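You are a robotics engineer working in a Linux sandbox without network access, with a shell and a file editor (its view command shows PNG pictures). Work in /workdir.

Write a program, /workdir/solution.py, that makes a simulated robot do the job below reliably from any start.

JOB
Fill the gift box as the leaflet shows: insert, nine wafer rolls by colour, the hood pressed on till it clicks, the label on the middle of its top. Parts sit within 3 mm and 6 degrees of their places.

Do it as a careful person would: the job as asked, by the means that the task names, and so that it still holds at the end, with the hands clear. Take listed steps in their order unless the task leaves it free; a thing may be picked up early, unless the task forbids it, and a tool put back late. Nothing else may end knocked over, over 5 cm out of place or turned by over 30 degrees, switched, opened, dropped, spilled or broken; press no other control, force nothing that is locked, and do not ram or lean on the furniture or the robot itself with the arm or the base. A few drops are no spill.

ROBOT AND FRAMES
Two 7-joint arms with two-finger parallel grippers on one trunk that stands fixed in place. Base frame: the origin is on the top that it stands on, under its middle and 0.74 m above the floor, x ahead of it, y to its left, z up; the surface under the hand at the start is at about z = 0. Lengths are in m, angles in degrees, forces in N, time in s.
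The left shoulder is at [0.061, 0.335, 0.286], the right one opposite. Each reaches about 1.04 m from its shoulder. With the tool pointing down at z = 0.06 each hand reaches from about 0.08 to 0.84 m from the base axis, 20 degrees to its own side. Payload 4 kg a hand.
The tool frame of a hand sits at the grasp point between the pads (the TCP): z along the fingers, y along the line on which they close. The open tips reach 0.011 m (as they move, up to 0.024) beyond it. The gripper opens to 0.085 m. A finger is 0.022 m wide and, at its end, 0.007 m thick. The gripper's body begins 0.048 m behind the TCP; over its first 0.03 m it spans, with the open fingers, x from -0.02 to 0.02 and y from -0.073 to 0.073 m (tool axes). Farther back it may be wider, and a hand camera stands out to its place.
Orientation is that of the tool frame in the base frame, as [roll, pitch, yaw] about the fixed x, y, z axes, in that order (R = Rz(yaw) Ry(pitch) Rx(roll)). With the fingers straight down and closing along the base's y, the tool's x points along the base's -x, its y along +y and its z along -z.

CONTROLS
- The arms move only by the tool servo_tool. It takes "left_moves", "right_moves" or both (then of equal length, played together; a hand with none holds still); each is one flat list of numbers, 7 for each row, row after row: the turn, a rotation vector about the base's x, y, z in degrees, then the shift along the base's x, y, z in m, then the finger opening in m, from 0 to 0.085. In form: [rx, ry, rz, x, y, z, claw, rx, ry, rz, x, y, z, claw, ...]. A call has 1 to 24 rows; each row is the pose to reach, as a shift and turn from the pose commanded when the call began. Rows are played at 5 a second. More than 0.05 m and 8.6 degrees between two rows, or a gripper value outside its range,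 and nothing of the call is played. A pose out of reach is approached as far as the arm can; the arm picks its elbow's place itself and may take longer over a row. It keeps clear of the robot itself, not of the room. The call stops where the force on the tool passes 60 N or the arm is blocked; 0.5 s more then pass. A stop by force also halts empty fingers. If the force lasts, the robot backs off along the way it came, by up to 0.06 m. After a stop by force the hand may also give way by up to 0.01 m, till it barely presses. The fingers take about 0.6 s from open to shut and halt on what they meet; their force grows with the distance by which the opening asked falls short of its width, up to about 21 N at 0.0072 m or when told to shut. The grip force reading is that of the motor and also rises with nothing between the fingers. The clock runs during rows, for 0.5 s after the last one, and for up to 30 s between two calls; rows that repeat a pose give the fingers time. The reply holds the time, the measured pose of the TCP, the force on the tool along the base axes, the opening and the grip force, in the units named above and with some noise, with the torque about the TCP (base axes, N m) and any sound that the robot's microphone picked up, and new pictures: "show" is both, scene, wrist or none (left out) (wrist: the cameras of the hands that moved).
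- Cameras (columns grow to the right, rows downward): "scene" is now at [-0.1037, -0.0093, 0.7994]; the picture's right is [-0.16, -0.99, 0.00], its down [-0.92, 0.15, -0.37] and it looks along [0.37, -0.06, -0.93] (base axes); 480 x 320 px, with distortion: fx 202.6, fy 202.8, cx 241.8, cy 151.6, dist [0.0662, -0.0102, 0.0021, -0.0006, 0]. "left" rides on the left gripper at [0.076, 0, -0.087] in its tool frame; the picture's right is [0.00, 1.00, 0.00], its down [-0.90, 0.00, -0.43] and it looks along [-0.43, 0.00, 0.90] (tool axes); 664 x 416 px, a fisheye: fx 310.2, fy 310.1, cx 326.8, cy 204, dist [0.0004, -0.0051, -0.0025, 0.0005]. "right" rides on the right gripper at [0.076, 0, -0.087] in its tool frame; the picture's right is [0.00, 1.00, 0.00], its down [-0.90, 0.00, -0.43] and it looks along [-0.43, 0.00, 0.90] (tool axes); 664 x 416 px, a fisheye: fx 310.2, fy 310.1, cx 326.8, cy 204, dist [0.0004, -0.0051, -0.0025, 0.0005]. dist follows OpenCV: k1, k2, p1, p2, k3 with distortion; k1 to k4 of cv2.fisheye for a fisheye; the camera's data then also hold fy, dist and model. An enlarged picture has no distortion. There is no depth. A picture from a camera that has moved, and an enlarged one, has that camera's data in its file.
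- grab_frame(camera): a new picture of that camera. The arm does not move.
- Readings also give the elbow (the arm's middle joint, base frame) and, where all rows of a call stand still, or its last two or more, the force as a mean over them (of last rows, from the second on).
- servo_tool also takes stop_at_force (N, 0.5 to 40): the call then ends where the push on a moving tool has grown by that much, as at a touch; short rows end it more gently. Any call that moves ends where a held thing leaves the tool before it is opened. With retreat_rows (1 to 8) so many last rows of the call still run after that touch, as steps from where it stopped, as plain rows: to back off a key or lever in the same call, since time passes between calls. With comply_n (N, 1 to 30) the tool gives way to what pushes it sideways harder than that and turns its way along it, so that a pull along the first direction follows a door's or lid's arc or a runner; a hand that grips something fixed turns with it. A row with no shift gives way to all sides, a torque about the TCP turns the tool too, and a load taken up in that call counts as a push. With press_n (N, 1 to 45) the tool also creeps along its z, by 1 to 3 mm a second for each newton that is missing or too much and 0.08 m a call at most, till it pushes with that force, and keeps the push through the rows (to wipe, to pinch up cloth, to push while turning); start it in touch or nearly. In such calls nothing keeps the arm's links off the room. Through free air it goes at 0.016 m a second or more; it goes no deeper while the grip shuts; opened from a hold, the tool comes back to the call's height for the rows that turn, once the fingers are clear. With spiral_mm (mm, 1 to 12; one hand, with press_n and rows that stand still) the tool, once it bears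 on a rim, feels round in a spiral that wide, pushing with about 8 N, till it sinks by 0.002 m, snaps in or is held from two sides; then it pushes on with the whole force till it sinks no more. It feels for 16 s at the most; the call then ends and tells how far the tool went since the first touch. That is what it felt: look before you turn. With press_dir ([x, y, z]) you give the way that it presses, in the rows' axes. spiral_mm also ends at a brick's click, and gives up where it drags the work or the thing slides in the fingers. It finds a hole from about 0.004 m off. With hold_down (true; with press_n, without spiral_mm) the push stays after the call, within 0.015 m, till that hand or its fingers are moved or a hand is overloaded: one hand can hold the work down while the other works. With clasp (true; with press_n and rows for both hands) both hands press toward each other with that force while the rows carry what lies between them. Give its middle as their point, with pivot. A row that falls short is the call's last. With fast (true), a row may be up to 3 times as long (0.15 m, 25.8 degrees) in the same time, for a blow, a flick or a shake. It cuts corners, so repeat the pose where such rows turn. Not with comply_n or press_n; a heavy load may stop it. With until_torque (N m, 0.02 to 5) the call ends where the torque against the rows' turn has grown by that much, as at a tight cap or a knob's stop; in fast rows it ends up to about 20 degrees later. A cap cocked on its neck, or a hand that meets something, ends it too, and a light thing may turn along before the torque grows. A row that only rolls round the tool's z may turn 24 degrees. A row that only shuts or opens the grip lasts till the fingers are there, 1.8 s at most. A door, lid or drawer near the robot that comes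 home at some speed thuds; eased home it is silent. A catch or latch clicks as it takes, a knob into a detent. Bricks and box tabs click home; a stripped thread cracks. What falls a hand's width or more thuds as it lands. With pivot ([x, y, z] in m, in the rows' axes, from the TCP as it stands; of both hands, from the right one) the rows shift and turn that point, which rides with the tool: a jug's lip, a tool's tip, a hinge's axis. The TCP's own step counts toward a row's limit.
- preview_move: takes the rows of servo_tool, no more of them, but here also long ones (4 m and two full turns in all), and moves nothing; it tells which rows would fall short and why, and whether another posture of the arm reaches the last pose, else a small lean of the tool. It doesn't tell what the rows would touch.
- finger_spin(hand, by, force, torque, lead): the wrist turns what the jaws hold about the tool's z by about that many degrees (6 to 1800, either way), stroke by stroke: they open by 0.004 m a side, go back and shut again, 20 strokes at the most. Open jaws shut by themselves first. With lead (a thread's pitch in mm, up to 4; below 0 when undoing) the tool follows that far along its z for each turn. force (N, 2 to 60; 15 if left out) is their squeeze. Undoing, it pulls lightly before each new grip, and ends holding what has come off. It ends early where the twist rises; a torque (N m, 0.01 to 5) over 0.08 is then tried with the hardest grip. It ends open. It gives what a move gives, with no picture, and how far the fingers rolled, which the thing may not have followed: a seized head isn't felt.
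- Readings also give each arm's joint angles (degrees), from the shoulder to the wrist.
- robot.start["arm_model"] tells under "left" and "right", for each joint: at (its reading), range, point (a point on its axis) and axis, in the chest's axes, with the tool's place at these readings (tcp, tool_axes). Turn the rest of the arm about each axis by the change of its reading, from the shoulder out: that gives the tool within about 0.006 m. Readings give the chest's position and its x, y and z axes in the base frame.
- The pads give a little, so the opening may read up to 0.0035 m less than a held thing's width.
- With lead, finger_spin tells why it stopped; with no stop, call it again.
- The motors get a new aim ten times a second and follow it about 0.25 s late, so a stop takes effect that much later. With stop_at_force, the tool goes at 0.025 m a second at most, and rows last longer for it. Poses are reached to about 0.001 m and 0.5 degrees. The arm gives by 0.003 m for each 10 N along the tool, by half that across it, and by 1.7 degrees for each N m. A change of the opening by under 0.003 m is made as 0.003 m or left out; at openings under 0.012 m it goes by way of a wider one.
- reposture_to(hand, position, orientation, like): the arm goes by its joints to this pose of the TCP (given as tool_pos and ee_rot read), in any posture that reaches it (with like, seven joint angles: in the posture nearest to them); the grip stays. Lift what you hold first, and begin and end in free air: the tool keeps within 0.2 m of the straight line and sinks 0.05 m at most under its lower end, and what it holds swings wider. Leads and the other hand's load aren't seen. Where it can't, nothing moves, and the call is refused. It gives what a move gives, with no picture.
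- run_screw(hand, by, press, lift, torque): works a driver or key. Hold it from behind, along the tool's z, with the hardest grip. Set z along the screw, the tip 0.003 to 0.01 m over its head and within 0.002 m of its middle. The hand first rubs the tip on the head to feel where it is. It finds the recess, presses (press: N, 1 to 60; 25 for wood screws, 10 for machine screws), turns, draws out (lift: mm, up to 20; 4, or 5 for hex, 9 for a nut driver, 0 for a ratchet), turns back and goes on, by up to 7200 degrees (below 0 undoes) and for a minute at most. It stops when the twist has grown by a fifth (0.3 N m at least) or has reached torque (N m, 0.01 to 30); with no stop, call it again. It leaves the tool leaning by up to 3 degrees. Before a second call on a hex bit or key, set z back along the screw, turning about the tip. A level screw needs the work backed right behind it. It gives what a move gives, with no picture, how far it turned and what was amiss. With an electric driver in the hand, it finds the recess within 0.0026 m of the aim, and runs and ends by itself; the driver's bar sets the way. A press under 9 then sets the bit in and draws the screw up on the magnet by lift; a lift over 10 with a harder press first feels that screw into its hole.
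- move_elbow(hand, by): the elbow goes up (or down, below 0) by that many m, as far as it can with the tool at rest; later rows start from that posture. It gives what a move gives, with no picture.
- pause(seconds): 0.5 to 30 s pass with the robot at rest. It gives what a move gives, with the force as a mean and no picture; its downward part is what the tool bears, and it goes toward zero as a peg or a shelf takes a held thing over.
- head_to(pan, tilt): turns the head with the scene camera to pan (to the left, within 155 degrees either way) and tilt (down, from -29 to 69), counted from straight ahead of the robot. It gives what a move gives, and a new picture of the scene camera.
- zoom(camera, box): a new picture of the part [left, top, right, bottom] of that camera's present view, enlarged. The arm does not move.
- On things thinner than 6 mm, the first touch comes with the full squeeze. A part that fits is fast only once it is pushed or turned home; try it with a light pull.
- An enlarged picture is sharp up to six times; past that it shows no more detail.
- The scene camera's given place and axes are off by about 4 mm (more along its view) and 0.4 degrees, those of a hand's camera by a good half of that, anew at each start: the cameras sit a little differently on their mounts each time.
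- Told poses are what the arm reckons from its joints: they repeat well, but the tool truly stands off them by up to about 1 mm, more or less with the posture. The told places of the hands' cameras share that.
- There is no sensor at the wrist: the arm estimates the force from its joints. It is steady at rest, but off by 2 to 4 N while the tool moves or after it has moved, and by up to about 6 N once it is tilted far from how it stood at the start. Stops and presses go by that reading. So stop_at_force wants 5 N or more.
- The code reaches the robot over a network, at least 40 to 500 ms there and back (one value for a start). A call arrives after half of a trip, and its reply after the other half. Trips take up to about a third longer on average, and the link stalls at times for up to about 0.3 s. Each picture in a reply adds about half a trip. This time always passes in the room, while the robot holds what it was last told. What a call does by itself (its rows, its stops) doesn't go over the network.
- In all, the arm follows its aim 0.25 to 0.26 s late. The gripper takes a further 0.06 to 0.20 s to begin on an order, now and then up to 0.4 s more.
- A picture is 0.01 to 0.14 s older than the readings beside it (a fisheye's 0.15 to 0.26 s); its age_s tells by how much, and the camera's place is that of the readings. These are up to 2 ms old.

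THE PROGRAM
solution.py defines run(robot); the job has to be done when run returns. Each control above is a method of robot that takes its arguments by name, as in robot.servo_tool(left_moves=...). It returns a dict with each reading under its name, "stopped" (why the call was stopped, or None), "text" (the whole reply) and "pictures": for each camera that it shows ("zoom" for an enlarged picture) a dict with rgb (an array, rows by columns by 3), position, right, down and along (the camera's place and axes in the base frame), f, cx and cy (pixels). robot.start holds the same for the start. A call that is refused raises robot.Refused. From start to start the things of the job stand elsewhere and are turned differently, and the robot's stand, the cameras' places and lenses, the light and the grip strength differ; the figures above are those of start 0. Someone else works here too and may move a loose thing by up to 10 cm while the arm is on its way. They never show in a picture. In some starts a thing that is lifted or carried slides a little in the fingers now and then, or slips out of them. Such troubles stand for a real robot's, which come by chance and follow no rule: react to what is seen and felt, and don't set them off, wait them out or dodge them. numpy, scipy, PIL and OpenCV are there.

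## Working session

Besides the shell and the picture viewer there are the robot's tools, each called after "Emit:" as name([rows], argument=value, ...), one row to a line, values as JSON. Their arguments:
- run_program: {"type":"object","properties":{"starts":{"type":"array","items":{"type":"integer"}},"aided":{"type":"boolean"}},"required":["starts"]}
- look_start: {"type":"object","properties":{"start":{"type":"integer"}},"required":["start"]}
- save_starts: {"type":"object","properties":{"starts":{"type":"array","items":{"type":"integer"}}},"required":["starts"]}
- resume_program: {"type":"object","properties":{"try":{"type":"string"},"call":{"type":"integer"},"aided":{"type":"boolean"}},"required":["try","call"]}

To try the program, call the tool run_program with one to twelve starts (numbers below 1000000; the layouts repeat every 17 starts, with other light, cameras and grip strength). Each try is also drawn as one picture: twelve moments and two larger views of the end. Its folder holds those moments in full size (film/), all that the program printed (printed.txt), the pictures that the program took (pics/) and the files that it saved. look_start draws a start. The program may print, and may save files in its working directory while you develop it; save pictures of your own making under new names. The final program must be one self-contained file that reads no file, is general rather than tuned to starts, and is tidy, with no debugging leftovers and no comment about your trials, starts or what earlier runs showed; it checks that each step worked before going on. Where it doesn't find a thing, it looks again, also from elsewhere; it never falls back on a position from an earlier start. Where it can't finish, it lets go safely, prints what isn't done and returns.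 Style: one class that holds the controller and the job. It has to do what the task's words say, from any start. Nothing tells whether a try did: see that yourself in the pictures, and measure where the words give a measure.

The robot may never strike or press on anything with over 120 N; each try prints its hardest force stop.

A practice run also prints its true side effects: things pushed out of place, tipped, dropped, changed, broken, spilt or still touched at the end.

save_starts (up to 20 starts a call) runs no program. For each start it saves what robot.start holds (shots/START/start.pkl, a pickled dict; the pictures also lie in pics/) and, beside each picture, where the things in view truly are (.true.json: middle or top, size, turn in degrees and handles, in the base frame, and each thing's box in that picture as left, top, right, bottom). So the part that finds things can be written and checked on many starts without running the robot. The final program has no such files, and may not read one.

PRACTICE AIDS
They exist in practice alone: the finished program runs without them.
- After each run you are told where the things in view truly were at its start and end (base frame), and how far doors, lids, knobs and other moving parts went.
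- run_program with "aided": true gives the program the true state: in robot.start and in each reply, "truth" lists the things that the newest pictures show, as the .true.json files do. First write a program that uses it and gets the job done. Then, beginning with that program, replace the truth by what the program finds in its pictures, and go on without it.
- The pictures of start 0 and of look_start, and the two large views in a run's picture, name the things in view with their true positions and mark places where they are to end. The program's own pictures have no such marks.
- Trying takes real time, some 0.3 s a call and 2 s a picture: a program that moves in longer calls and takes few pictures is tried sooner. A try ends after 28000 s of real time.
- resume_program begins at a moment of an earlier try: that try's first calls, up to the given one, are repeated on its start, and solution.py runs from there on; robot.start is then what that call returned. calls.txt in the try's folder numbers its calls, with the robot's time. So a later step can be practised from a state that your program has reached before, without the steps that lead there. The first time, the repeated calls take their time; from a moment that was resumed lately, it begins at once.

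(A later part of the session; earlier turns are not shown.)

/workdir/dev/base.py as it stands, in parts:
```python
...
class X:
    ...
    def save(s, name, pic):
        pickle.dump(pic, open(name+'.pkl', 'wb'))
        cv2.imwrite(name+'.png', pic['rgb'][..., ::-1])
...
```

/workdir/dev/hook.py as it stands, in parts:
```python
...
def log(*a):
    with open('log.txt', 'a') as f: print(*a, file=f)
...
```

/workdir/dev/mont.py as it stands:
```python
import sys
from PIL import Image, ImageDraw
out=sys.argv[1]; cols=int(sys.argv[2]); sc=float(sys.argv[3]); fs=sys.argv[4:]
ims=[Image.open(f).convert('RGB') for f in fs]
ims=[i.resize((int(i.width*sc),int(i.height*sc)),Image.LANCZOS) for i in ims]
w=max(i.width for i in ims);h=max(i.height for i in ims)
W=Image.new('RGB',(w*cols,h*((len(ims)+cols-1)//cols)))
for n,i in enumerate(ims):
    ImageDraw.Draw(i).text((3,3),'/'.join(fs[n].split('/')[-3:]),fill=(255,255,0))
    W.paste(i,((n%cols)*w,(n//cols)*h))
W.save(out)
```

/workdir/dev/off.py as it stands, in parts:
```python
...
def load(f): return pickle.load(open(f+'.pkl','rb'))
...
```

View /workdir/runs/042_start36/z010.png

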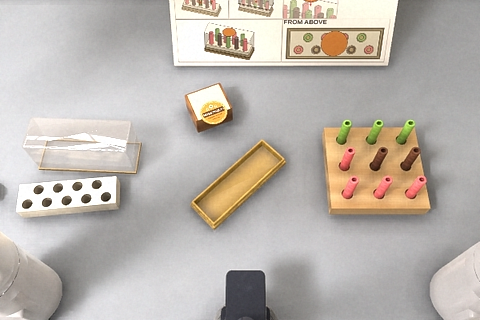

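```bash
cd /workdir; sed -n 400,800p dev/parts/d_job.py
```

```text
            for index, turn in product(holes, (90, -90)):
                inward = turn * HOLES[index][1] > 0
                goal = self.hole(index) @ frame((0, 0, 0.058), turn)
                total = cost + self.effort(hand, goal @ hold, 0.02, ('filling',), rival) + inward * (6 + abs(lean))
                if total < best[0]:
                    wrist = self.posture(hand, goal @ hold, 0.02, ('filling',), rival)[1][6]
                    for effort, yaw in picks:
                        if total + effort < best[0]:
                            swing = min(abs(q[6] - wrist) for q in self.inverse(hand, top @ frame(yaw=yaw) @ hold))
                            if total + effort + 0.02 * swing < best[0]:
                                best = (total + effort + 0.02 * swing, (hand, slot, yaw, hold, index, turn))
        if best[1] is None:
            raise RuntimeError(f'no hand can bring a {colour} roll to its hole')
        return best[1]

    def see_roll_top(self, hand, colour, place, reach):
        """The pose of the top of a standing roll near a place."""
        shot = self.look(hand, place + np.array(list(product((-0.03, 0.03), (-0.03, 0.03), (0,)))))
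        top, score = self.search([shot], colour, frame(place), reach, [0])
        ahead = self.tool(hand)[:3, 0] * (1, 1, 0)
        guesses = [shifted(top, by * ahead) for by in (0, -0.002, 0.002, -0.0035)]
        top, share = self.best_fit(shot, 'roll top', guesses, (0.003, 0.003, 0, 0, 0, 0), 0.0015)
        if score + share < 0.8 or self.colour_under(shot, top[:3, 3]) != colour:
            raise RuntimeError(f'the {colour} roll does not stand where it should')
        return top

    def roll_follows(self, hand, rise):
        """Whether the held roll has followed the hand's last rise, rather than stayed behind."""
        top = frame(self.held_pose(hand)[:3, 3])
        shot = self.look(hand, carry(top, self.balls(self.held[hand].name)[:4, :3]))
        along, behind = (self.fit([shot], 'roll top', raised(top, by), (0.001, 0.001, 0.002, 0, 0, 0), 0.002)[1]
                         for by in (0, -rise))
        return along + 0.2 > behind

    def fetch_roll(self, hand, colour, slot, yaw, hold):
        """Draw a roll out of the rack, with the lightest grip that holds it."""
        top = frame(carry(self.at['rack'], (*SLOTS[slot], ROLL_TOP)), yaw)
        self.park(OTHER[hand])
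        self.go(hand, raised(top @ hold, 0.04), 0.03)
        for claw in ROLL_GRIPS:
            top = self.see_roll_top(hand, colour, top[:3, 3], 0.014) @ frame(yaw=yaw)
            self.glide(hand, raised(top @ hold, 0.025), top @ hold, step=0.01)
            self.grip(hand, claw)
            self.take(hand, colour, top)
            self.move(hand, raised(top @ hold, 0.016), step=0.008)
            if self.roll_follows(hand, 0.016):
                self.stock[slot] = None
                return self.glide(hand, raised(top @ hold, 0.035), step=0.01, rest=0)
            self.release(hand, 0.03)
            self.glide(hand, raised(top @ hold, 0.04), step=0.01)
        self.shunned += [(hand, top @ frame(yaw=turn) @ hold) for turn in range(0, 360, 15) if abs(turn % 180 - 90) > 30]
        raise RuntimeError(f'the {colour} roll does not come out of the rack')

    def place_roll(self, colour):
        if not any(self.held.values()):
            hand, slot, yaw, hold, index, turn = self.plan_roll(colour)
            self.errand = hand, index, turn
            self.fetch_roll(hand, colour, slot, yaw, hold)
        hand, index, turn = self.errand
        self.sink_roll(hand, index, turn)
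        self.release(hand, 0.021)
        self.filled.add(index)
        self.glide(hand, raised(self.tool(hand), 0.045), step=0.015)
        self.see_roll_top(hand, colour, raised(self.hole(index), ROLL_SHOWS)[:3, 3], 0.005)

    def see_roll(self, hand, index):
        """Measure the held roll and the box in one picture. Returns whether the box has stayed."""
        colour, pose = self.held[hand].name, self.held_pose(hand)
        shot = self.look(hand, np.r_[carry(self.hole(index), list(product((-0.05, 0.05), (-0.03, 0.03), (0,)))),
                                     carry(pose, list(product((-0.012, 0.012), (0,), (0.005,))))])
        if not self.fit_held(hand, shot):
            raise RuntimeError('the roll is not in the hand as it should be')
        self.hide(shot, moved(self.held_pose(hand), self.balls(colour)))
        return self.measure_box(hand, shot)

    def sink_roll(self, hand, index, turn):
        """Bring the held roll into its hole.

        A picture tells well on which line of sight the roll's foot lies but not how far along it, so the
        foot passes the hole's mouth along that line.
        """
        def foot_at(height, slant=False):
            upright = self.tool_for(hand, self.hole(index) @ frame((0, 0, ROLL_LENGTH), turn))
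            sight = self.hole(index)[:3, 3] - (upright @ self.mount[hand] @ self.trim[hand])[:3, 3]
            return shifted(upright, height * sight / sight[2]) if slant else raised(upright, height)

        for _ in range(4):
            self.go(hand, self.aloft(hand, foot_at(0), self.claw[hand]))
            if not self.see_roll(hand, index):
                continue
            self.glide(hand, foot_at(0.075), foot_at(0.015), step=0.02)
            if not self.see_roll(hand, index):
                continue
            self.glide(hand, foot_at(0.005, True), step=0.006)
            stopped = self.move(hand, foot_at(-0.002, True), foot_at(-0.008), step=0.0015, stop_at_force=6)
            if not stopped and self.roll_follows(hand, -0.008):
                self.move(hand, foot_at(ROLL_SHOWS - ROLL_LENGTH + 0.004), step=0.003, stop_at_force=6)
                return
        raise RuntimeError('the roll does not go into its hole')

    def place_rolls(self, colour):
        if not any(self.held.values()):
            self.view_from_above('right', 'rack', 0.19)
            self.measure('right', 'rack')
        while set(FILLING[colour]) - self.filled:
            self.place_roll(colour)

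    # ------------------------------------------------------------------ label

    def label_hold(self, flip):
        """The tool's pose that pinches the label's edge, in the label's frame, whose x runs along the fingers."""
        return self.pinch(frame((-0.011, 0, 0), pitch=-90), flip, 0, 0)

    def label_bent(self, block):
        """The pose of the label on this block, with its overhang bent up to the angle at which it is laid."""
        fold = frame((-LABEL_FOLD, 0, 0.0005), pitch=LABEL_TILT)
        return block @ frame(LABEL_ON_BLOCK, 90) @ fold @ frame((LABEL_FOLD, 0, 0))

    def drawn_back(self, pose, by):
        """The tool's pose moved level, against the way that the fingers point."""
        way = pose[:3, 2] * (1, 1, 0)
        return shifted(pose, -by * way / norm(way))

    def label_goal(self, heading, tilt):
        """The held label's pose, with x along the fingers, from which it is laid.

        Its far edge rests a little beyond its place, since pinning that edge bends the label and draws it back.
        """
        return self.hood_top(heading) @ frame((-0.0039, 0, 0.0112), pitch=tilt) @ frame((LABEL_FOLD, 0, 0))

    def plan_laying(self, hand, inside):
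        """Choose the heading and tilt at which the hand lays the label, and the other hand's pose that pins it."""
        presser, touch, options, best = OTHER[hand], ('hood', 'filling'), [], (400, None)
        for heading, tilt in product(range(0, 360, 15), (LABEL_TILT, LABEL_TILT + 10)):
            pose = self.label_goal(heading, tilt) @ inv(inside)
            cost = max(self.effort(hand, self.drawn_back(pose, by), 0.006, touch, self.parked(presser), 0.05)
                       for by in (0, 0.04))
            askew = abs(heading % 180 - 90)
            options.append((cost + 2 * (tilt - LABEL_TILT) + 0.2 * askew + 12 * (askew > 0), heading, tilt, pose))
        for cost, heading, tilt, pose in sorted(options, key=lambda option: option[0]):
            if cost < best[0]:
                rival = self.arm_balls(hand, self.posture(hand, pose, 0.006, touch, self.parked(presser))[1], 0.006)
                for lean, yaw in product((0, 8, -8, 16, -16), range(0, 360, 30)):
                    total = cost + abs(lean) + 0.04 * abs(yaw - 180)
                    if total < best[0]:
                        pin = self.pinch(frame((0.02, 0, 0)), yaw, lean, 0)
                        total += self.effort(presser, self.hood_top(heading) @ pin, 0, touch, rival)
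                        best = min(best, (total, (heading, tilt, pin)), key=lambda choice: choice[0])
        return best

    def slide_way(self, start, end):
        """Poses that slide a held block just above the table from start to end, and turn it at the end."""
        return [raised(pose, 0.004) for pose in (start, frame(end[:3, 3], yaw_of(start)), end)]

    def slide_cost(self, hand, hold, spot):
        """The cost of the tightest place on the block's way to a spot."""
        way = self.slide_way(self.at['block'], spot)
        things = [box for name, box in self.obstacles().items() if name not in ('table', 'block')]
        poses = [blend(a, b, share) for a, b in zip(way, way[1:]) for share in (0.2, 0.4, 0.6, 0.8, 1)]
        room = [min(clearance(moved(pose, self.balls('block')), *box) for box in things) for pose in way[:1] + poses]
        if min(room) < min(0.003, room[0] - 0.0002):
            return np.inf
        rival = self.parked(OTHER[hand])
        costs, joints = zip(*[self.posture(hand, pose @ hold, SIZE['block'][0], ('block',), rival) for pose in poses])
        return max(costs) if max(costs) < 400 and abs(np.diff(joints, axis=0)).max() < 60 else np.inf

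    def peeling_cost(self, hand, flip, spot, rival):
        """The cost of pinching the label beside the other arm, and how far to draw it back before lifting it."""
        bent = self.label_bent(spot)
        grasp, label = bent @ self.label_hold(flip), moved(bent, self.balls('label'))
        for back in (0.07, 0.095, 0.12):
            shift = self.drawn_back(grasp, back) @ inv(grasp)
            swept = np.concatenate([moved(raised(shift, up), label) for up in np.arange(0.02, 0.13, 0.02)])
            if between(swept, rival) > 0.01:
                way = [raised(self.drawn_back(grasp, by), up) for by, up in product((0, back), (0, 0.02))]
                way += [self.aloft(hand, way[2], 0.016), grasp @ frame(yaw=18), grasp @ frame(yaw=-18)]
                return max(self.posture(hand, pose, 0.016, ('block',), rival)[0] for pose in way), back
        return np.inf, None

    def plan_peeling(self):
        """Choose the hand that holds the block, its hold, the spot where it offers the label, and the pinch."""
        home, width, best = self.at['block'], SIZE['block'][0], (400, None)
        spots = sorted(((300 * np.hypot(x, y) + 0.15 * abs(turn), frame(home[:3, 3] + (x, y, 0), yaw_of(home) + turn))
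                        for x, y, turn in product((0, -0.03, -0.06), np.arange(-5, 6) * 0.03, range(-120, 121, 20))),
                       key=lambda spot: spot[0])
        for holder in HANDS:
            hand, holds = OTHER[holder], []
            for yaw, lean, back in product((-90, 90), (0, 10, -10, 20, -20), (-0.014, -0.004, 0.006)):
                hold = self.pinch(frame((0, back, 0.02)), yaw, lean, width)
                effort = self.effort(holder, home @ hold, OPEN, ('block',), self.parked(hand))
                holds.append((abs(lean) + 600 * (back + 0.014) + effort, hold))
            holds.sort(key=lambda hold: hold[0])
            for flip in (90, -90):
                laying = self.plan_laying(hand, inv(self.label_hold(flip)))[0]
                for moving, spot in spots:
                    cost, grasp = laying + moving, self.label_bent(spot) @ self.label_hold(flip)
                    if cost + holds[0][0] > best[0] or cost + holds[0][0] + self.effort(
                            hand, grasp, 0.016, ('block',), self.parked(holder), 0.08) > best[0]:
                        continue
                    for holding, hold in holds[:12]:
                        effort, joints = self.posture(holder, spot @ hold, width, ('block',), self.parked(hand))
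                        if cost + holding + effort < best[0]:
                            peeling, back = self.peeling_cost(hand, flip, spot, self.arm_balls(holder, joints, width))
                            if cost + holding + effort + peeling < best[0]:
                                total = cost + holding + peeling + self.slide_cost(holder, hold, spot)
                                best = min(best, (total, (holder, hold, spot, flip, back)), key=lambda choice: choice[0])
        if best[1] is None:
            raise RuntimeError('the hands find no way to peel the label off')
        return best[1]

    def slide_block(self, hand, way):
        """Slide the held block along a way, and set it on the table."""
        self.glide(hand, *[self.tool_for(hand, pose) for pose in way + [raised(way[-1], -0.004)]], step=0.012)

    def return_block(self, hand):
        """Slide the held block back to where it first stood, and leave it."""
        home, now = self.homes['block'], self.held_pose(hand)
        self.park(OTHER[hand])
        self.slide_block(hand, self.slide_way(home, frame(now[:3, 3] * (1, 1, 0), yaw_of(now)))[::-1])
        self.at['block'] = home
        self.release(hand, OPEN)
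        self.rise(hand)

    def peel(self, hand, grasp):
        """Rock the pinched label till it comes off its liner, which a straight pull does not achieve.

        While it sticks, each tilt pries the fingers apart. It is kept lifted, so that it can't stick again.
        """
        for angle, side in product((6, 8, 11, 14, 17, 20, 24, 30), (1, -1, 1, -1)):
            rocked = raised(grasp, 0.0022 + 0.00015 * angle) @ frame(yaw=side * angle)
            if self.move(hand, rocked, rest=3):
                break
            self.aim[hand] = rocked[:3, 3]
            if self.reading[hand + '_finger_gap'] < 0.0009:
                return self.glide(hand, raised(rocked, 0.004), raised(grasp, 0.016), step=0.004)
        raise RuntimeError('the label does not come off')

    def fetch_label(self):
        """Peel the label off while the other hand holds its block. Returns the hand that has the label."""
        holder = min(HANDS, key=lambda hand: apart(self.tool(hand), self.at['block'])[0])
        self.view_from_above(holder, 'block')
        self.measure(holder, 'block')
        for _ in range(5):
            holder, hold, spot, flip, back = self.plan_peeling()
            if self.pick(holder, 'block', hold, SIZE['block'][0], 0.008):
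                break
        else:
            raise RuntimeError('the block does not stay in its place')
        hand, pinch = OTHER[holder], self.label_hold(flip)
        self.slide_block(holder, self.slide_way(self.held_pose(holder), spot))
        self.go(hand, self.aloft(hand, self.drawn_back(self.label_bent(spot) @ pinch, back), 0.016), 0.016)
        label = self.find_label(hand, spot @ frame(LABEL_ON_BLOCK), 0.012)[0]
        grasp = self.label_bent(label @ inv(frame(LABEL_ON_BLOCK))) @ pinch
        self.glide(hand, self.drawn_back(grasp, back), self.drawn_back(grasp, 0.03), step=0.015)
        try:
            if self.move(hand, grasp, step=0.005, stop_at_force=10):
                raise RuntimeError('the fingers met something on the way to the label')
            self.grip(hand, 0)
            self.peel(hand, grasp)
        except RuntimeError:
            self.move(hand, self.tool(hand), claw=0.012, rest=4)
            self.move(hand, self.drawn_back(grasp, back), step=0.005)
            raise
        self.take(hand, 'label', self.tool(hand) @ inv(pinch))
        self.held[hand].home, self.peeled = self.label_bent(self.homes['block']), True
        self.glide(hand, raised(self.drawn_back(grasp, back), 0.02), step=0.01, rest=0)
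        self.return_block(holder)
        return hand

    def find_label(self, hand, guess, reach, around=np.zeros((0, 3))):
        """Measure the label near a pose, in a picture that also takes in these points around it."""
        other = OTHER[hand]
        shot = self.look(hand, np.r_[around, carry(guess, self.balls('label')[:, :3] * 2)])
        self.hide(shot, moved(self.tool(other), self.hand_balls(self.claw[other]) + (0, 0, 0, 0.003)))
        pose, score = self.search([shot], 'label', guess, reach, [0])
        pose, share = self.best_fit(shot, 'label', [pose, guess], (0.002, 0.002, 0.001, 0, 0, 0), 0.0025)
        if max(score, 0.1) + share < 0.85:
            raise RuntimeError('the label is not where it should be')
        return pose, shot

    def see_label(self, presser, guess, reach):
        """Measure the label near a pose, and the box, in one picture of the pressing hand."""
        pose, shot = self.find_label(presser, guess, reach, self.corners('base', self.at['base'], 0.01))
        self.hide_solid(shot, carry(pose, self.balls('label')[:, :3] * 1.25))
        return pose, self.measure_box(presser, shot)

    def place_label(self):
        """Lay the label on the hood: its glue holds it to the lower finger, so the other hand pins it down."""
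        hand = next((hand for hand in HANDS if self.held[hand]), None) or self.fetch_label()
        presser = OTHER[hand]
        for _ in range(3):
            self.park(presser)
            plan = self.plan_laying(hand, self.held[hand].inside)[1]
            if plan is None:
                raise RuntimeError('the hands cannot meet over the hood')
            heading, tilt, pin = plan
            self.go(hand, self.aloft(hand, self.tool_for(hand, self.label_goal(heading, tilt)), 0))
            self.go(presser, raised(self.hood_top(heading) @ pin, 0.12), 0)
            label, stayed = self.see_label(presser, self.held_pose(hand), 0.015)
            if stayed:
                break
        else:
            raise RuntimeError('the box does not stay in its place')
        # The two arms' readings differ a little, so the label is steered by what the pressing hand sees.
        for height in (0.004 + 0.0005 * (tilt - LABEL_TILT), 0):
            way = raised(self.label_goal(heading, tilt), height)[:3, 3] - label[:3, 3]
            self.glide(hand, shifted(self.tool(hand), way), step=0.008)
            label = shifted(label, way)
            if height:
                self.glide(presser, raised(self.hood_top(heading) @ pin, 0.06), step=0.02)
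                label = self.see_label(presser, label, 0.005)[0]
        self.glide(presser, raised(self.hood_top(heading) @ pin, 0.008), step=0.01)
        self.move(presser, rest=9, press_n=10, hold_down=True, press_dir=[0, 0, -1])
        self.move(hand, raised(self.tool(hand), 0.003), claw=0.007, rest=3)
        self.move(hand, self.drawn_back(self.tool(hand), 0.014), step=0.002, rest=0)
        self.move(hand, raised(self.drawn_back(self.tool(hand), 0.026), 0.004), step=0.005, rest=0)
        self.move(presser, raised(self.tool(presser), 0.035), step=0.005)
        self.glide(presser, raised(self.hood_top(heading) @ pin, 0.06), step=0.02)
        self.grip(hand, 0)
        try:
            self.see_label(presser, self.hood_top(heading), 0.012)
        except RuntimeError:
            self.glide(presser, raised(self.hood_top(heading) @ pin, 0.13), step=0.02)
            self.see_label(presser, self.hood_top(heading), 0.03)
        self.release(hand, 0.007)

    def press_label(self):
        """Press the label down all over, and see that it lies on the middle of the hood."""
        hand, hold = self.hover()
        for spot in ((0, 0, 0), *arc((0, 0, 0), 0.014, 0, 270, 4)[0]):
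            self.glide(hand, raised(self.hood_top() @ frame(spot) @ hold, 0.003), step=0.01)
            self.move(hand, rest=8, press_n=10, press_dir=[0, 0, -1])
            self.move(hand, raised(self.tool(hand), 0.015), step=0.005, rest=1)
        self.glide(hand, raised(self.hood_top() @ hold, 0.07), step=0.02)
        off = apart(self.see_label(hand, self.hood_top(), 0.012)[0], self.hood_top())[0]
        if off > 0.003:
            print(f'The label lies {off * 1000:.1f} mm off the middle of the hood.')

    # ------------------------------------------------------------------ the job

    def unfold(self):
        """Lift both hands and bring the elbows up."""
        for hand in HANDS:
            pose = self.tool(hand)
            out = pose[:2, 3] - self.arm[hand].shoulder[:2]
            pose[:3, 3] = *(pose[:2, 3] - out * max(0, 1 - 0.4 / norm(out))), 0.38
            self.move(hand, raised(self.tool(hand), max(0, 0.33 - self.tool(hand)[2, 3])), pose, rest=0)
            if abs(self.joints(hand)[2]) > 20:
                self.call('move_elbow', hand=hand, by=0.25)

    def let_go(self, keep=()):
        """Put down what the hands still hold, but for the things to keep, and lift them clear."""
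        names = {hand: self.held[hand].name if self.holds(hand) else None for hand in HANDS}
        for hand in sorted(HANDS, key=lambda hand: names[hand] == 'block'):
            if names[hand] == 'block':
                self.return_block(hand)
            elif names[hand] not in (None, *keep):
                self.put_down(hand)
            elif not names[hand] and (self.held[hand] or self.claw[hand] < 0.02):
                self.release(hand, min(self.claw[hand] + 0.012, OPEN))
            self.rise(hand)

    def attempt(self, step, *arguments):
        """Do a step, beginning anew with a look around each time it goes wrong. Returns whether it is done."""
        for tries in range(5):
            try:
                if tries or not self.at:
                    self.let_go(keep=('label', *FILLING))
                    self.survey()
                step(*arguments)
                return True
            except (RuntimeError, self.robot.Refused) as trouble:
                print(f'Trouble: {trouble}.')
        return False

    def run(self):
        steps = {'left camera': (self.calibrate, 'left'), 'right camera': (self.calibrate, 'right'),
                 'insert': (self.place_insert,),
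                 **{colour + ' rolls': (self.place_rolls, colour) for colour in FILLING},
                 'hood': (self.place_hood,), 'pressing the hood': (self.press_hood,),
                 'label': (self.place_label,), 'pressing the label': (self.press_label,)}
        self.unfold()
        for name, step in steps.items():
            if not self.attempt(*step):
                break
            self.done.append(name)
        with suppress(RuntimeError, self.robot.Refused):
            self.let_go()
        for hand in HANDS:
            with suppress(RuntimeError, self.robot.Refused):
                self.park(hand)
        undone = [name for name in steps if name not in self.done]
        print('Not done: ' + ', '.join(undone) if undone else 'The gift box is filled, shut and labelled.')


def run(robot):
    GiftBox(robot).run()
```

```bash
cd /workdir; cat dev/rp.py | head -60; cat dev/hook.py | head -120 | cut -c1-200; ls shots | head -30
```

```text
"""replay harness: rebuild a shot + controller state from a run's zNNN.pkl"""
import pickle, sys, time, re, glob
exec(open('dev/core.py').read())
_h=open('dev/hook.py').read(); exec(_h[_h.index('def P(p)'):_h.index('class Spy')]); exec(_h[_h.index('def overlay'):_h.index('def state')])
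np.set_printoptions(precision=3, suppress=True, linewidth=190)
class R:
    class Refused(Exception): pass
def shot_of(run,n):
    d=pickle.load(open('%s/z%03d.pkl'%(run,n),'rb')); r=R(); r.start=pickle.load(open('shots/0/start.pkl','rb')); g=GiftBox(r)
    g.reading.update(d['reading']); g.trim=d['trim']; g.table_tone=d['tone']; g.at=d['at']; g.filled=d['filled']; g.mount=d['mount']; g.truth=d['truth']
    for k in ('done','stock','claw','load'):
        if k in d: setattr(g,k,d[k])
    pic=dict(d['pic'],rgb=cv2.imread('%s/z%03d.png'%(run,n))[...,::-1].copy()); c=d['camera']
    s=g.develop(c,pic,None); s.rgb=pic['rgb']
    if c!='scene': g.hide(s,moved(g.tool(c),g.hand_balls(g.reading[c+'_finger_gap'])[:FINGERS]))
    return g,s
def parse(t):
    v=[float(x) for x in re.findall(r'-?\d+\.?\d*',t)]; return frame(np.array(v[:3])/1000,v[5],v[4],v[3])
def fits(run,name):
    for l in open(run+'/log.txt'):
        m=re.match(r'  z(\d+) fit (%s) ([\d.]+) (\[.*?\]) d (\[.*?\])'%name,l)
        if m: yield int(m[1]),m[2],float(m[3]),parse(m[4]),parse(m[4])@np.linalg.inv(parse(m[5]))


# ================================================================== DEV HOOKS
import pickle, traceback, os
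np.set_printoptions(precision=4, suppress=True, linewidth=200)
def log(*a):
    with open('log.txt', 'a') as f: print(*a, file=f)
def P(p):
    if p is None: return 'None'
    r = Rotation.from_matrix(p[:3, :3]).as_euler('xyz', degrees=True)
    return '[%.1f %.1f %.1f|%.1f %.1f %.1f]' % (*(p[:3, 3]*1000), *r)
class Spy:
    def __init__(s, r, n=0): s.__dict__.update(r=r, n=n, pic=0, truth=None)
    def __getattr__(s, k):
        a = getattr(s.r, k)
        if k in ('start', 'Refused'): return a
        def f(**kw):
            s.n += 1
            try: rep = a(**kw)
            except s.r.Refused as e:
                log('  #%d REFUSED' % s.n, k, str(e)[:200]); raise
            if rep.get('truth'): s.truth = rep['truth']
            if 'heard' in rep['text']: log('  HEARD', k, [x for x in rep if 'hear' in x], [l for l in rep['text'].splitlines() if 'heard' in l][:2])
            if k == 'zoom': s.pic = s.n; s.last_pic = rep['pictures']['zoom']
            elif k in ('servo_tool', 'reposture_to', 'pause', 'move_elbow'):
                h = kw.get('hand') or ('left' if 'left_moves' in kw else 'right')
                extra = [l[:230] for l in rep['text'].split('\n') if l.strip() and not any(w in l for w in ('time:', '_tool_pos', '_ee_rot', '_force:', '_torque', '_gap', 'angles', '_elbow', 'chest', 
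                log('  #%d %.0fs %s %s' % (s.n, rep['time'], k[:3], h[0]), [round(v*1000, 1) for v in rep[h+'_tool_pos']], rep[h+'_ee_rot'], 'F', rep[h+'_contact_force'], 'g %.1f %.1f' % (rep[h+'_fing
                    [int(v) for v in rep[h+'_joint angles']] if k[0] in 'rm' else {a: b for a, b in kw.items() if 'moves' not in a} or '', ('STOP '+str(rep['stopped'])) if rep['stopped'] else '', extr
            return rep
        return f
def overlay(g, shot, name, pose, path):
    sc = 1.5; im = cv2.resize(shot.rgb[..., ::-1], None, fx=sc, fy=sc, interpolation=cv2.INTER_CUBIC); eye = g.eye(shot)
    cs, _ = cv2.findContours(cv2.resize(shot.hidden, None, fx=sc, fy=sc).astype(np.uint8), cv2.RETR_LIST, cv2.CHAIN_APPROX_NONE); cv2.drawContours(im, cs, -1, (255, 128, 0), 1)
    for pts, tan, look in g.outline(name, carry(np.linalg.inv(pose), eye[:3, 3])):
        f, n, s, seen, clear = g.edge_points(shot, eye, carry(pose, pts), tan@pose[:3, :3].T, look, .0007)
        for uv, col in ((g.project(shot, carry(pose, pts)), (255, 0, 255)), (f[clear], (255, 255, 0))):
            for u, v in uv:
                if abs(u)+abs(v) < 5000: cv2.circle(im, (int((u+.5)*sc*16-8), int((v+.5)*sc*16-8)), 20, col, -1, cv2.LINE_AA, 4)
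    cv2.imwrite(path, im, [cv2.IMWRITE_JPEG_QUALITY, 88])
def state(g): return {k: v for k, v in g.__dict__.items() if k not in ('robot', 'reading')}
class Dev(GiftBox):
    def develop(s, camera, picture, points):
        shot = super().develop(camera, picture, points); shot.rgb = picture['rgb']; shot.n = s.robot.pic
        cv2.imwrite('z%03d.png' % shot.n, picture['rgb'][..., ::-1])
        pickle.dump(dict(camera=camera, pic={k: v for k, v in picture.items() if k != 'rgb'}, trim=s.trim, tone=s.table_tone, at=s.at, filled=s.filled, mount=s.mount, done=s.done, stock=s.stock, claw=
                         reading={k: v for k, v in s.reading.items() if k not in ('pictures', 'text', 'truth', 'arm_model')}, truth=s.robot.truth), open('z%03d.pkl' % shot.n, 'wb'))
        return shot
    def search(s, shots, name, *a, **k):
        p, sc = super().search(shots, name, *a, **k); log('  z%d search %s %.2f' % (shots[0].n, name, sc), P(p)); return p, sc
    def fit(s, shots, name, pose, *a, **k):
        p, sh = super().fit(shots, name, pose, *a, **k); d = np.linalg.inv(pose)@p
        log('  z%d fit %s %.2f' % (shots[0].n, name, sh), P(p), 'd', P(d), ('trim '+P(s.trim[shots[0].camera])) if len(shots) > 1 else '')
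        overlay(s, shots[0], name, p, 'f%03d_%s.jpg' % (shots[0].n, name.replace(' ', ''))); return p, sh
    def move(s, hand, *poses, **k):
        r = super().move(hand, *poses, **k)
        if poses: log('       err', P(np.linalg.inv(frame(poses[-1][:3, 3]))@s.tool(hand)@np.linalg.inv(poses[-1])@frame(poses[-1][:3, 3])))
        return r
def _stays(s, hand, rise):
    r = GiftBox.roll_follows(s, hand, rise); log('  z%d stays' % s.robot.pic, r); return r
Dev.roll_follows = _stays
def traced(name):
    def f(s, *a, **k):
        log('> %s #%d' % (name, s.robot.n), [x for x in a if isinstance(x, (str, int, float))])
        if name.startswith(('place_', 'press_')) or name in ('survey',): pickle.dump(state(s), open('s%03d_%s.pkl' % (s.robot.n, name), 'wb'))
        try: r = getattr(GiftBox, name)(s, *a, **k)
        except RuntimeError as e:
            log('! %s: %s' % (name, str(e)[:200]))
            if name.startswith(('place_', 'press_')) and name != 'place_rolls' and 'truth' in s.robot.start: truth(s, 'trouble', 'box', 'insert', 'hood', 'label', 'rack', 'wafer')
            raise
        if name.startswith('plan_'): log('<', name, [P(x) if getattr(x, 'shape', 0) == (4, 4) else x for x in r or ()])
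        return r
    return f
for _n in dir(GiftBox):
    if _n.startswith(('place_', 'plan_', 'fetch_', 'aim_', 'press_', 'sink_', 'recover', 'put_')) and _n != 'plan_laying' or _n in ('survey', 'calibrate', 'let_go'): setattr(Dev, _n, traced(_n))
SKIP = False
def _rolls(s, colour, f=Dev.place_rolls):
    if not SKIP: f(s, colour)
Dev.place_rolls = _rolls
def _mv(g, hand, *a, _m=Dev.move, **k):
    r = _m(g, hand, *a, **k)
    if 'truth' in g.robot.start and 'pressing the hood' in g.done and 'label' not in g.done and g.peeled and (g.claw[hand] < .008) and k.get('step', 1) < .011: truth(g, '', 'gift label', 'hood')
    return r
Dev.move = _mv
RESUME = None
EXP = None
NAMES={'gift box base':'base','holed insert':'insert','clear hood':'hood','roll rack':'rack','label block':'block','leaflet':'leaflet'}
def from_truth(g, T):
    for t in T:
        if t['name'] in NAMES: g.at[NAMES[t['name']]] = frame([*t['centre'][:2], 0], t['yaw'])
def truth(g, tag, *names, cam='scene'):
    T = g.robot.grab_frame(camera=cam)['truth']
    log('  T', tag, ' | '.join('%s %s yaw %s tilt %s z %s' % (t['name'][-5:], [round(v*1000) for v in t['centre']], t['yaw'], t['tilt'], [round(v*1000) for v in t['foot_top_z']]) for t in T if any(n i
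    return T
def verdict(g):
    T = g.robot.grab_frame(camera='scene')['truth']; pickle.dump(T, open('end.pkl', 'wb')); d = {t['name']: t for t in T}
    if 'gift box base' not in d: return log('V no base')
    b = d['gift box base']; B = frame([*b['centre'][:2], 0], b['yaw']); out = []
    for n in ('holed insert', 'clear hood', 'gift label'):
        if n in d: out.append('%s %s y%d t%d' % (n[-5:], np.round(carry(inv(B), d[n]['centre'])*1000, 1), (d[n]['yaw']-b['yaw']+90) % 180-90, d[n]['tilt']))
    out.append('rolls ' + ' '.join('%s%d/%d/%d/t%d' % (t['name'][0], *np.round(carry(inv(B), t['centre'])*1000), t['tilt']) for t in sorted(T, key=lambda t: carry(inv(B), t['centre'])[0]) if 'wafer' i
    log('V', ' | '.join(out), 'time', g.reading['time'])
def run(robot):
    try:
        if RESUME:
            g = Dev.__new__(Dev); g.__dict__.update(pickle.load(open(RESUME[0], 'rb'))); g.robot = Spy(robot, int(os.path.basename(RESUME[0])[1:4])); g.reading = dict(robot.start)
            g.__dict__.setdefault("shunned", [])
            exec(RESUME[1], globals(), {'g': g})
        elif EXP:
            g = Dev(Spy(robot)); globals().update(g=g, K=int(os.getcwd().split('start')[-1].split('_')[0].split('/')[0]) if 'start' in os.getcwd() else os.getcwd()); exec(EXP, globals())
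        else:
            g = Dev(Spy(robot)); g.run()
            if 'truth' in robot.start: verdict(g)
    except Exception:
        log(traceback.format_exc()); print(traceback.format_exc()[-400:])
0
1
10
11
12
13
14
15
16
2
3
4
5
6
7
8
9
```

Emit:
save_starts(starts=[1000,1001,1002,1003,1004,1005,1006,1007,1008,1009,1010,1011,1012,1013,1014,1015,1016,1017,1018,1019])

```text
shots/1000: start.pkl, pics/000_scene.true.json, pics/000_right.true.json, pics/000_left.true.json
shots/1001: start.pkl, pics/000_scene.true.json, pics/000_right.true.json, pics/000_left.true.json
shots/1002: start.pkl, pics/000_scene.true.json, pics/000_right.true.json, pics/000_left.true.json
shots/1003: start.pkl, pics/000_scene.true.json, pics/000_right.true.json, pics/000_left.true.json
shots/1004: start.pkl, pics/000_scene.true.json, pics/000_right.true.json, pics/000_left.true.json
shots/1005: start.pkl, pics/000_scene.true.json, pics/000_right.true.json, pics/000_left.true.json
shots/1006: start.pkl, pics/000_scene.true.json, pics/000_right.true.json, pics/000_left.true.json
shots/1007: start.pkl, pics/000_scene.true.json, pics/000_right.true.json, pics/000_left.true.json
shots/1008: start.pkl, pics/000_scene.true.json, pics/000_right.true.json, pics/000_left.true.json
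shots/1009: start.pkl, pics/000_scene.true.json, pics/000_right.true.json, pics/000_left.true.json
shots/1010: start.pkl, pics/000_scene.true.json, pics/000_right.true.json, pics/000_left.true.json
shots/1011: start.pkl, pics/000_scene.true.json, pics/000_right.true.json, pics/000_left.true.json
shots/1012: start.pkl, pics/000_scene.true.json, pics/000_right.true.json, pics/000_left.true.json
shots/1013: start.pkl, pics/000_scene.true.json, pics/000_right.true.json, pics/000_left.true.json
shots/1014: start.pkl, pics/000_scene.true.json, pics/000_right.true.json, pics/000_left.true.json
shots/1015: start.pkl, pics/000_scene.true.json, pics/000_right.true.json, pics/000_left.true.json
shots/1016: start.pkl, pics/000_scene.true.json, pics/000_right.true.json, pics/000_left.true.json
shots/1017: start.pkl, pics/000_scene.true.json, pics/000_right.true.json, pics/000_left.true.json
shots/1018: start.pkl, pics/000_scene.true.json, pics/000_right.true.json, pics/000_left.true.json
shots/1019: start.pkl, pics/000_scene.true.json, pics/000_right.true.json, pics/000_left.true.json
```

Emit:
save_starts(starts=[1020,1021,1022,1023,1024,1025,1026,1027,1028,1029,1030,1031,1032,1033,1034,1035,1036,1037,1038,1039])

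```text
shots/1020: start.pkl, pics/000_scene.true.json, pics/000_right.true.json, pics/000_left.true.json
shots/1021: start.pkl, pics/000_scene.true.json, pics/000_right.true.json, pics/000_left.true.json
shots/1022: start.pkl, pics/000_scene.true.json, pics/000_right.true.json, pics/000_left.true.json
shots/1023: start.pkl, pics/000_scene.true.json, pics/000_right.true.json, pics/000_left.true.json
shots/1024: start.pkl, pics/000_scene.true.json, pics/000_right.true.json, pics/000_left.true.json
shots/1025: start.pkl, pics/000_scene.true.json, pics/000_right.true.json, pics/000_left.true.json
shots/1026: start.pkl, pics/000_scene.true.json, pics/000_right.true.json, pics/000_left.true.json
shots/1027: start.pkl, pics/000_scene.true.json, pics/000_right.true.json, pics/000_left.true.json
shots/1028: start.pkl, pics/000_scene.true.json, pics/000_right.true.json, pics/000_left.true.json
shots/1029: start.pkl, pics/000_scene.true.json, pics/000_right.true.json, pics/000_left.true.json
shots/1030: start.pkl, pics/000_scene.true.json, pics/000_right.true.json, pics/000_left.true.json
shots/1031: start.pkl, pics/000_scene.true.json, pics/000_right.true.json, pics/000_left.true.json
shots/1032: start.pkl, pics/000_scene.true.json, pics/000_right.true.json, pics/000_left.true.json
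shots/1033: start.pkl, pics/000_scene.true.json, pics/000_right.true.json, pics/000_left.true.json
shots/1034: start.pkl, pics/000_scene.true.json, pics/000_right.true.json, pics/000_left.true.json
shots/1035: start.pkl, pics/000_scene.true.json, pics/000_right.true.json, pics/000_left.true.json
shots/1036: start.pkl, pics/000_scene.true.json, pics/000_right.true.json, pics/000_left.true.json
shots/1037: start.pkl, pics/000_scene.true.json, pics/000_right.true.json, pics/000_left.true.json
shots/1038: start.pkl, pics/000_scene.true.json, pics/000_right.true.json, pics/000_left.true.json
shots/1039: start.pkl, pics/000_scene.true.json, pics/000_right.true.json, pics/000_left.true.json
```

Emit:
save_starts(starts=[1040,1041,1042,1043,1044,1045,1046,1047,1048,1049,1050,1051,1052,1053,1054,1055,1056,1057,1058,1059])

```text
shots/1040: start.pkl, pics/000_scene.true.json, pics/000_right.true.json, pics/000_left.true.json
shots/1041: start.pkl, pics/000_scene.true.json, pics/000_right.true.json, pics/000_left.true.json
shots/1042: start.pkl, pics/000_scene.true.json, pics/000_right.true.json, pics/000_left.true.json
shots/1043: start.pkl, pics/000_scene.true.json, pics/000_right.true.json, pics/000_left.true.json
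shots/1044: start.pkl, pics/000_scene.true.json, pics/000_right.true.json, pics/000_left.true.json
shots/1045: start.pkl, pics/000_scene.true.json, pics/000_right.true.json, pics/000_left.true.json
shots/1046: start.pkl, pics/000_scene.true.json, pics/000_right.true.json, pics/000_left.true.json
shots/1047: start.pkl, pics/000_scene.true.json, pics/000_right.true.json, pics/000_left.true.json
shots/1048: start.pkl, pics/000_scene.true.json, pics/000_right.true.json, pics/000_left.true.json
shots/1049: start.pkl, pics/000_scene.true.json, pics/000_right.true.json, pics/000_left.true.json
shots/1050: start.pkl, pics/000_scene.true.json, pics/000_right.true.json, pics/000_left.true.json
shots/1051: start.pkl, pics/000_scene.true.json, pics/000_right.true.json, pics/000_left.true.json
shots/1052: start.pkl, pics/000_scene.true.json, pics/000_right.true.json, pics/000_left.true.json
shots/1053: start.pkl, pics/000_scene.true.json, pics/000_right.true.json, pics/000_left.true.json
shots/1054: start.pkl, pics/000_scene.true.json, pics/000_right.true.json, pics/000_left.true.json
shots/1055: start.pkl, pics/000_scene.true.json, pics/000_right.true.json, pics/000_left.true.json
shots/1056: start.pkl, pics/000_scene.true.json, pics/000_right.true.json, pics/000_left.true.json
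shots/1057: start.pkl, pics/000_scene.true.json, pics/000_right.true.json, pics/000_left.true.json
shots/1058: start.pkl, pics/000_scene.true.json, pics/000_right.true.json, pics/000_left.true.json
shots/1059: start.pkl, pics/000_scene.true.json, pics/000_right.true.json, pics/000_left.true.json
```

Emit:
save_starts(starts=[1060,1061,1062,1063,1064,1065,1066,1067,1068,1069,1070,1071,1072,1073,1074,1075,1076,1077,1078,1079])

```text
shots/1060: start.pkl, pics/000_scene.true.json, pics/000_right.true.json, pics/000_left.true.json
shots/1061: start.pkl, pics/000_scene.true.json, pics/000_right.true.json, pics/000_left.true.json
shots/1062: start.pkl, pics/000_scene.true.json, pics/000_right.true.json, pics/000_left.true.json
shots/1063: start.pkl, pics/000_scene.true.json, pics/000_right.true.json, pics/000_left.true.json
shots/1064: start.pkl, pics/000_scene.true.json, pics/000_right.true.json, pics/000_left.true.json
shots/1065: start.pkl, pics/000_scene.true.json, pics/000_right.true.json, pics/000_left.true.json
shots/1066: start.pkl, pics/000_scene.true.json, pics/000_right.true.json, pics/000_left.true.json
shots/1067: start.pkl, pics/000_scene.true.json, pics/000_right.true.json, pics/000_left.true.json
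shots/1068: start.pkl, pics/000_scene.true.json, pics/000_right.true.json, pics/000_left.true.json
shots/1069: start.pkl, pics/000_scene.true.json, pics/000_right.true.json, pics/000_left.true.json
shots/1070: start.pkl, pics/000_scene.true.json, pics/000_right.true.json, pics/000_left.true.json
shots/1071: start.pkl, pics/000_scene.true.json, pics/000_right.true.json, pics/000_left.true.json
shots/1072: start.pkl, pics/000_scene.true.json, pics/000_right.true.json, pics/000_left.true.json
shots/1073: start.pkl, pics/000_scene.true.json, pics/000_right.true.json, pics/000_left.true.json
shots/1074: start.pkl, pics/000_scene.true.json, pics/000_right.true.json, pics/000_left.true.json
shots/1075: start.pkl, pics/000_scene.true.json, pics/000_right.true.json, pics/000_left.true.json
shots/1076: start.pkl, pics/000_scene.true.json, pics/000_right.true.json, pics/000_left.true.json
shots/1077: start.pkl, pics/000_scene.true.json, pics/000_right.true.json, pics/000_left.true.json
shots/1078: start.pkl, pics/000_scene.true.json, pics/000_right.true.json, pics/000_left.true.json
shots/1079: start.pkl, pics/000_scene.true.json, pics/000_right.true.json, pics/000_left.true.json
```

Emit:
save_starts(starts=[1080,1081,1082,1083,1084,1085,1086,1087,1088,1089,1090,1091,1092,1093,1094,1095,1096,1097,1098,36])

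```text
shots/1080: start.pkl, pics/000_scene.true.json, pics/000_right.true.json, pics/000_left.true.json
shots/1081: start.pkl, pics/000_scene.true.json, pics/000_right.true.json, pics/000_left.true.json
shots/1082: start.pkl, pics/000_scene.true.json, pics/000_right.true.json, pics/000_left.true.json
shots/1083: start.pkl, pics/000_scene.true.json, pics/000_right.true.json, pics/000_left.true.json
shots/1084: start.pkl, pics/000_scene.true.json, pics/000_right.true.json, pics/000_left.true.json
shots/1085: start.pkl, pics/000_scene.true.json, pics/000_right.true.json, pics/000_left.true.json
shots/1086: start.pkl, pics/000_scene.true.json, pics/000_right.true.json, pics/000_left.true.json
shots/1087: start.pkl, pics/000_scene.true.json, pics/000_right.true.json, pics/000_left.true.json
shots/1088: start.pkl, pics/000_scene.true.json, pics/000_right.true.json, pics/000_left.true.json
shots/1089: start.pkl, pics/000_scene.true.json, pics/000_right.true.json, pics/000_left.true.json
shots/1090: start.pkl, pics/000_scene.true.json, pics/000_right.true.json, pics/000_left.true.json
shots/1091: start.pkl, pics/000_scene.true.json, pics/000_right.true.json, pics/000_left.true.json
shots/1092: start.pkl, pics/000_scene.true.json, pics/000_right.true.json, pics/000_left.true.json
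shots/1093: start.pkl, pics/000_scene.true.json, pics/000_right.true.json, pics/000_left.true.json
shots/1094: start.pkl, pics/000_scene.true.json, pics/000_right.true.json, pics/000_left.true.json
shots/1095: start.pkl, pics/000_scene.true.json, pics/000_right.true.json, pics/000_left.true.json
shots/1096: start.pkl, pics/000_scene.true.json, pics/000_right.true.json, pics/000_left.true.json
shots/1097: start.pkl, pics/000_scene.true.json, pics/000_right.true.json, pics/000_left.true.json
shots/1098: start.pkl, pics/000_scene.true.json, pics/000_right.true.json, pics/000_left.true.json
shots/36: start.pkl, pics/000_scene.true.json, pics/000_right.true.json, pics/000_left.true.json
```

```bash
cd /workdir
cat > dev/light.py <<'E'
import pickle,glob,numpy as np,cv2,sys
rows=[]
for d in sorted(glob.glob('shots/*'),key=lambda s:int(s.split('/')[1])):
    s=pickle.load(open(d+'/start.pkl','rb')); r=[int(d.split('/')[1])]
    for c in ('scene','left','right'):
        im=s['pictures'][c]['rgb'].astype(np.float32); h,w=im.shape[:2]
        p=im[h//6:h*4//6,w//5:w*4//5].reshape(-1,3); L=np.log(p+4); t=np.c_[L[:,0]-L[:,1],L[:,1]-L[:,2],L.mean(1)]
        off=np.linalg.norm((t-np.median(t,0))*(1,1,.2),axis=1); m=np.median(p[off<=np.median(off)],0)
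        g=im.mean(2); n=np.median(abs(g-cv2.GaussianBlur(g,None,1.0)))
        r+=[m.mean(),100*np.log(m[0]/m[2]),100*np.log(m[1]/np.sqrt(m[0]*m[2])),n]
    rows.append(r)
a=np.array(rows); np.save('dev/light.npy',a); np.set_printoptions(precision=1,suppress=True,linewidth=200)
print(np.percentile(a[:,1:],[0,5,25,50,75,95,100],axis=0))
print(np.corrcoef(a[:,[1,5,9,2,6,10]].T).round(2))
print('36',a[a[:,0]==36])
for k,n in ((1,'scene bright'),(5,'left bright'),(9,'right bright'),(2,'scene warm'),(6,'left warm'),(10,'right warm'),(4,'scene noise'),(8,'l noise'),(12,'r noise')):
    o=np.argsort(a[:,k]); print(n,'low',[(int(a[i,0]),round(a[i,k],1).item()) for i in o[:4]],'high',[(int(a[i,0]),round(a[i,k],1).item()) for i in o[::-1][:5]])
E
python dev/light.py
```

```text
[[ 93.7 -16.   -2.5   0.5 119.  -13.3  -1.9   0.4  90.  -21.6  -1.3   0.4]
 [105.5  -9.7  -1.1   0.5 128.7 -10.6  -1.1   0.5 102.9 -12.8  -0.8   0.4]
 [123.7  -3.5   0.4   0.6 143.3  -3.2   0.4   0.5 115.   -4.9   0.4   0.5]
 [134.7  -0.8   1.3   0.9 152.    3.    1.4   0.8 125.3  -2.    1.3   0.7]
 [143.7   4.9   1.9   1.1 169.    8.7   2.1   1.  137.    1.8   2.4   0.9]
 [158.3  11.1   2.9   1.4 189.2  15.8   3.7   1.4 161.7   9.9   3.4   1.3]
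 [178.7  17.3   4.2   1.5 211.   21.2   5.7   1.5 195.   27.    5.3   1.3]]
[[ 1.   0.2  0.3  0.1 -0.1 -0.1]
 [ 0.2  1.   0.1  0.   0.4  0. ]
 [ 0.3  0.1  1.  -0.1 -0.1 -0. ]
 [ 0.1  0.  -0.1  1.   0.3  0.4]
 [-0.1  0.4 -0.1  0.3  1.   0.3]
 [-0.1  0.  -0.   0.4  0.3  1. ]]
36 [[ 36.  176.    1.1   0.    1.  137.7  -3.6   0.4   0.9 114.   -7.    0.1   0.8]]
scene bright low [(1082, 93.7), (1020, 95.7), (1079, 100.7), (3, 102.0)] high [(1026, 178.7), (36, 176.0), (1023, 172.3), (1001, 167.3), (2, 162.7)]
left bright low [(1, 119.0), (2, 125.3), (1086, 126.0), (1028, 127.3)] high [(1081, 211.0), (1010, 201.0), (1094, 200.7), (11, 198.7), (1064, 192.7)]
right bright low [(1, 90.0), (1050, 96.3), (1015, 99.0), (1082, 100.3)] high [(1008, 195.0), (1075, 176.7), (1097, 167.0), (1003, 163.7), (3, 163.7)]
scene warm low [(1029, -16.0), (1044, -12.7), (1091, -12.5), (1018, -10.5)] high [(2, 17.3), (1057, 16.6), (1023, 15.1), (1078, 12.0), (1052, 11.3)]
left warm low [(1044, -13.3), (1062, -12.8), (1036, -11.7), (1013, -10.8)] high [(1066, 21.2), (1078, 19.5), (1094, 19.1), (1060, 17.9), (1041, 17.6)]
right warm low [(1044, -21.6), (1046, -15.3), (1013, -14.4), (1065, -13.1)] high [(1078, 27.0), (3, 14.2), (1, 13.5), (1066, 13.2), (1052, 11.9)]
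scene noise low [(0, 0.5), (1067, 0.5), (1086, 0.5), (1050, 0.5)] high [(1089, 1.5), (1064, 1.5), (1092, 1.5), (1007, 1.5), (1039, 1.5)]
l noise low [(1095, 0.4), (1046, 0.5), (1082, 0.5), (1064, 0.5)] high [(1052, 1.5), (1079, 1.4), (1053, 1.4), (1017, 1.4), (1073, 1.4)]
r noise low [(1060, 0.4), (0, 0.4), (1041, 0.4), (1007, 0.4)] high [(1059, 1.3), (1018, 1.3), (1035, 1.3), (1096, 1.3), (1034, 1.3)]
```

```bash
cd /workdir; python dev/mont.py /tmp/m.png 3 0.8 shots/1026/pics/000_scene.png shots/1023/pics/000_scene.png shots/1082/pics/000_scene.png shots/1081/pics/000_left.png shots/1094/pics/000_left.png shots/1008/pics/000_right.png shots/1078/pics/000_right.png shots/1044/pics/000_right.png shots/1050/pics/000_right.png
```

```text
(no output)
```

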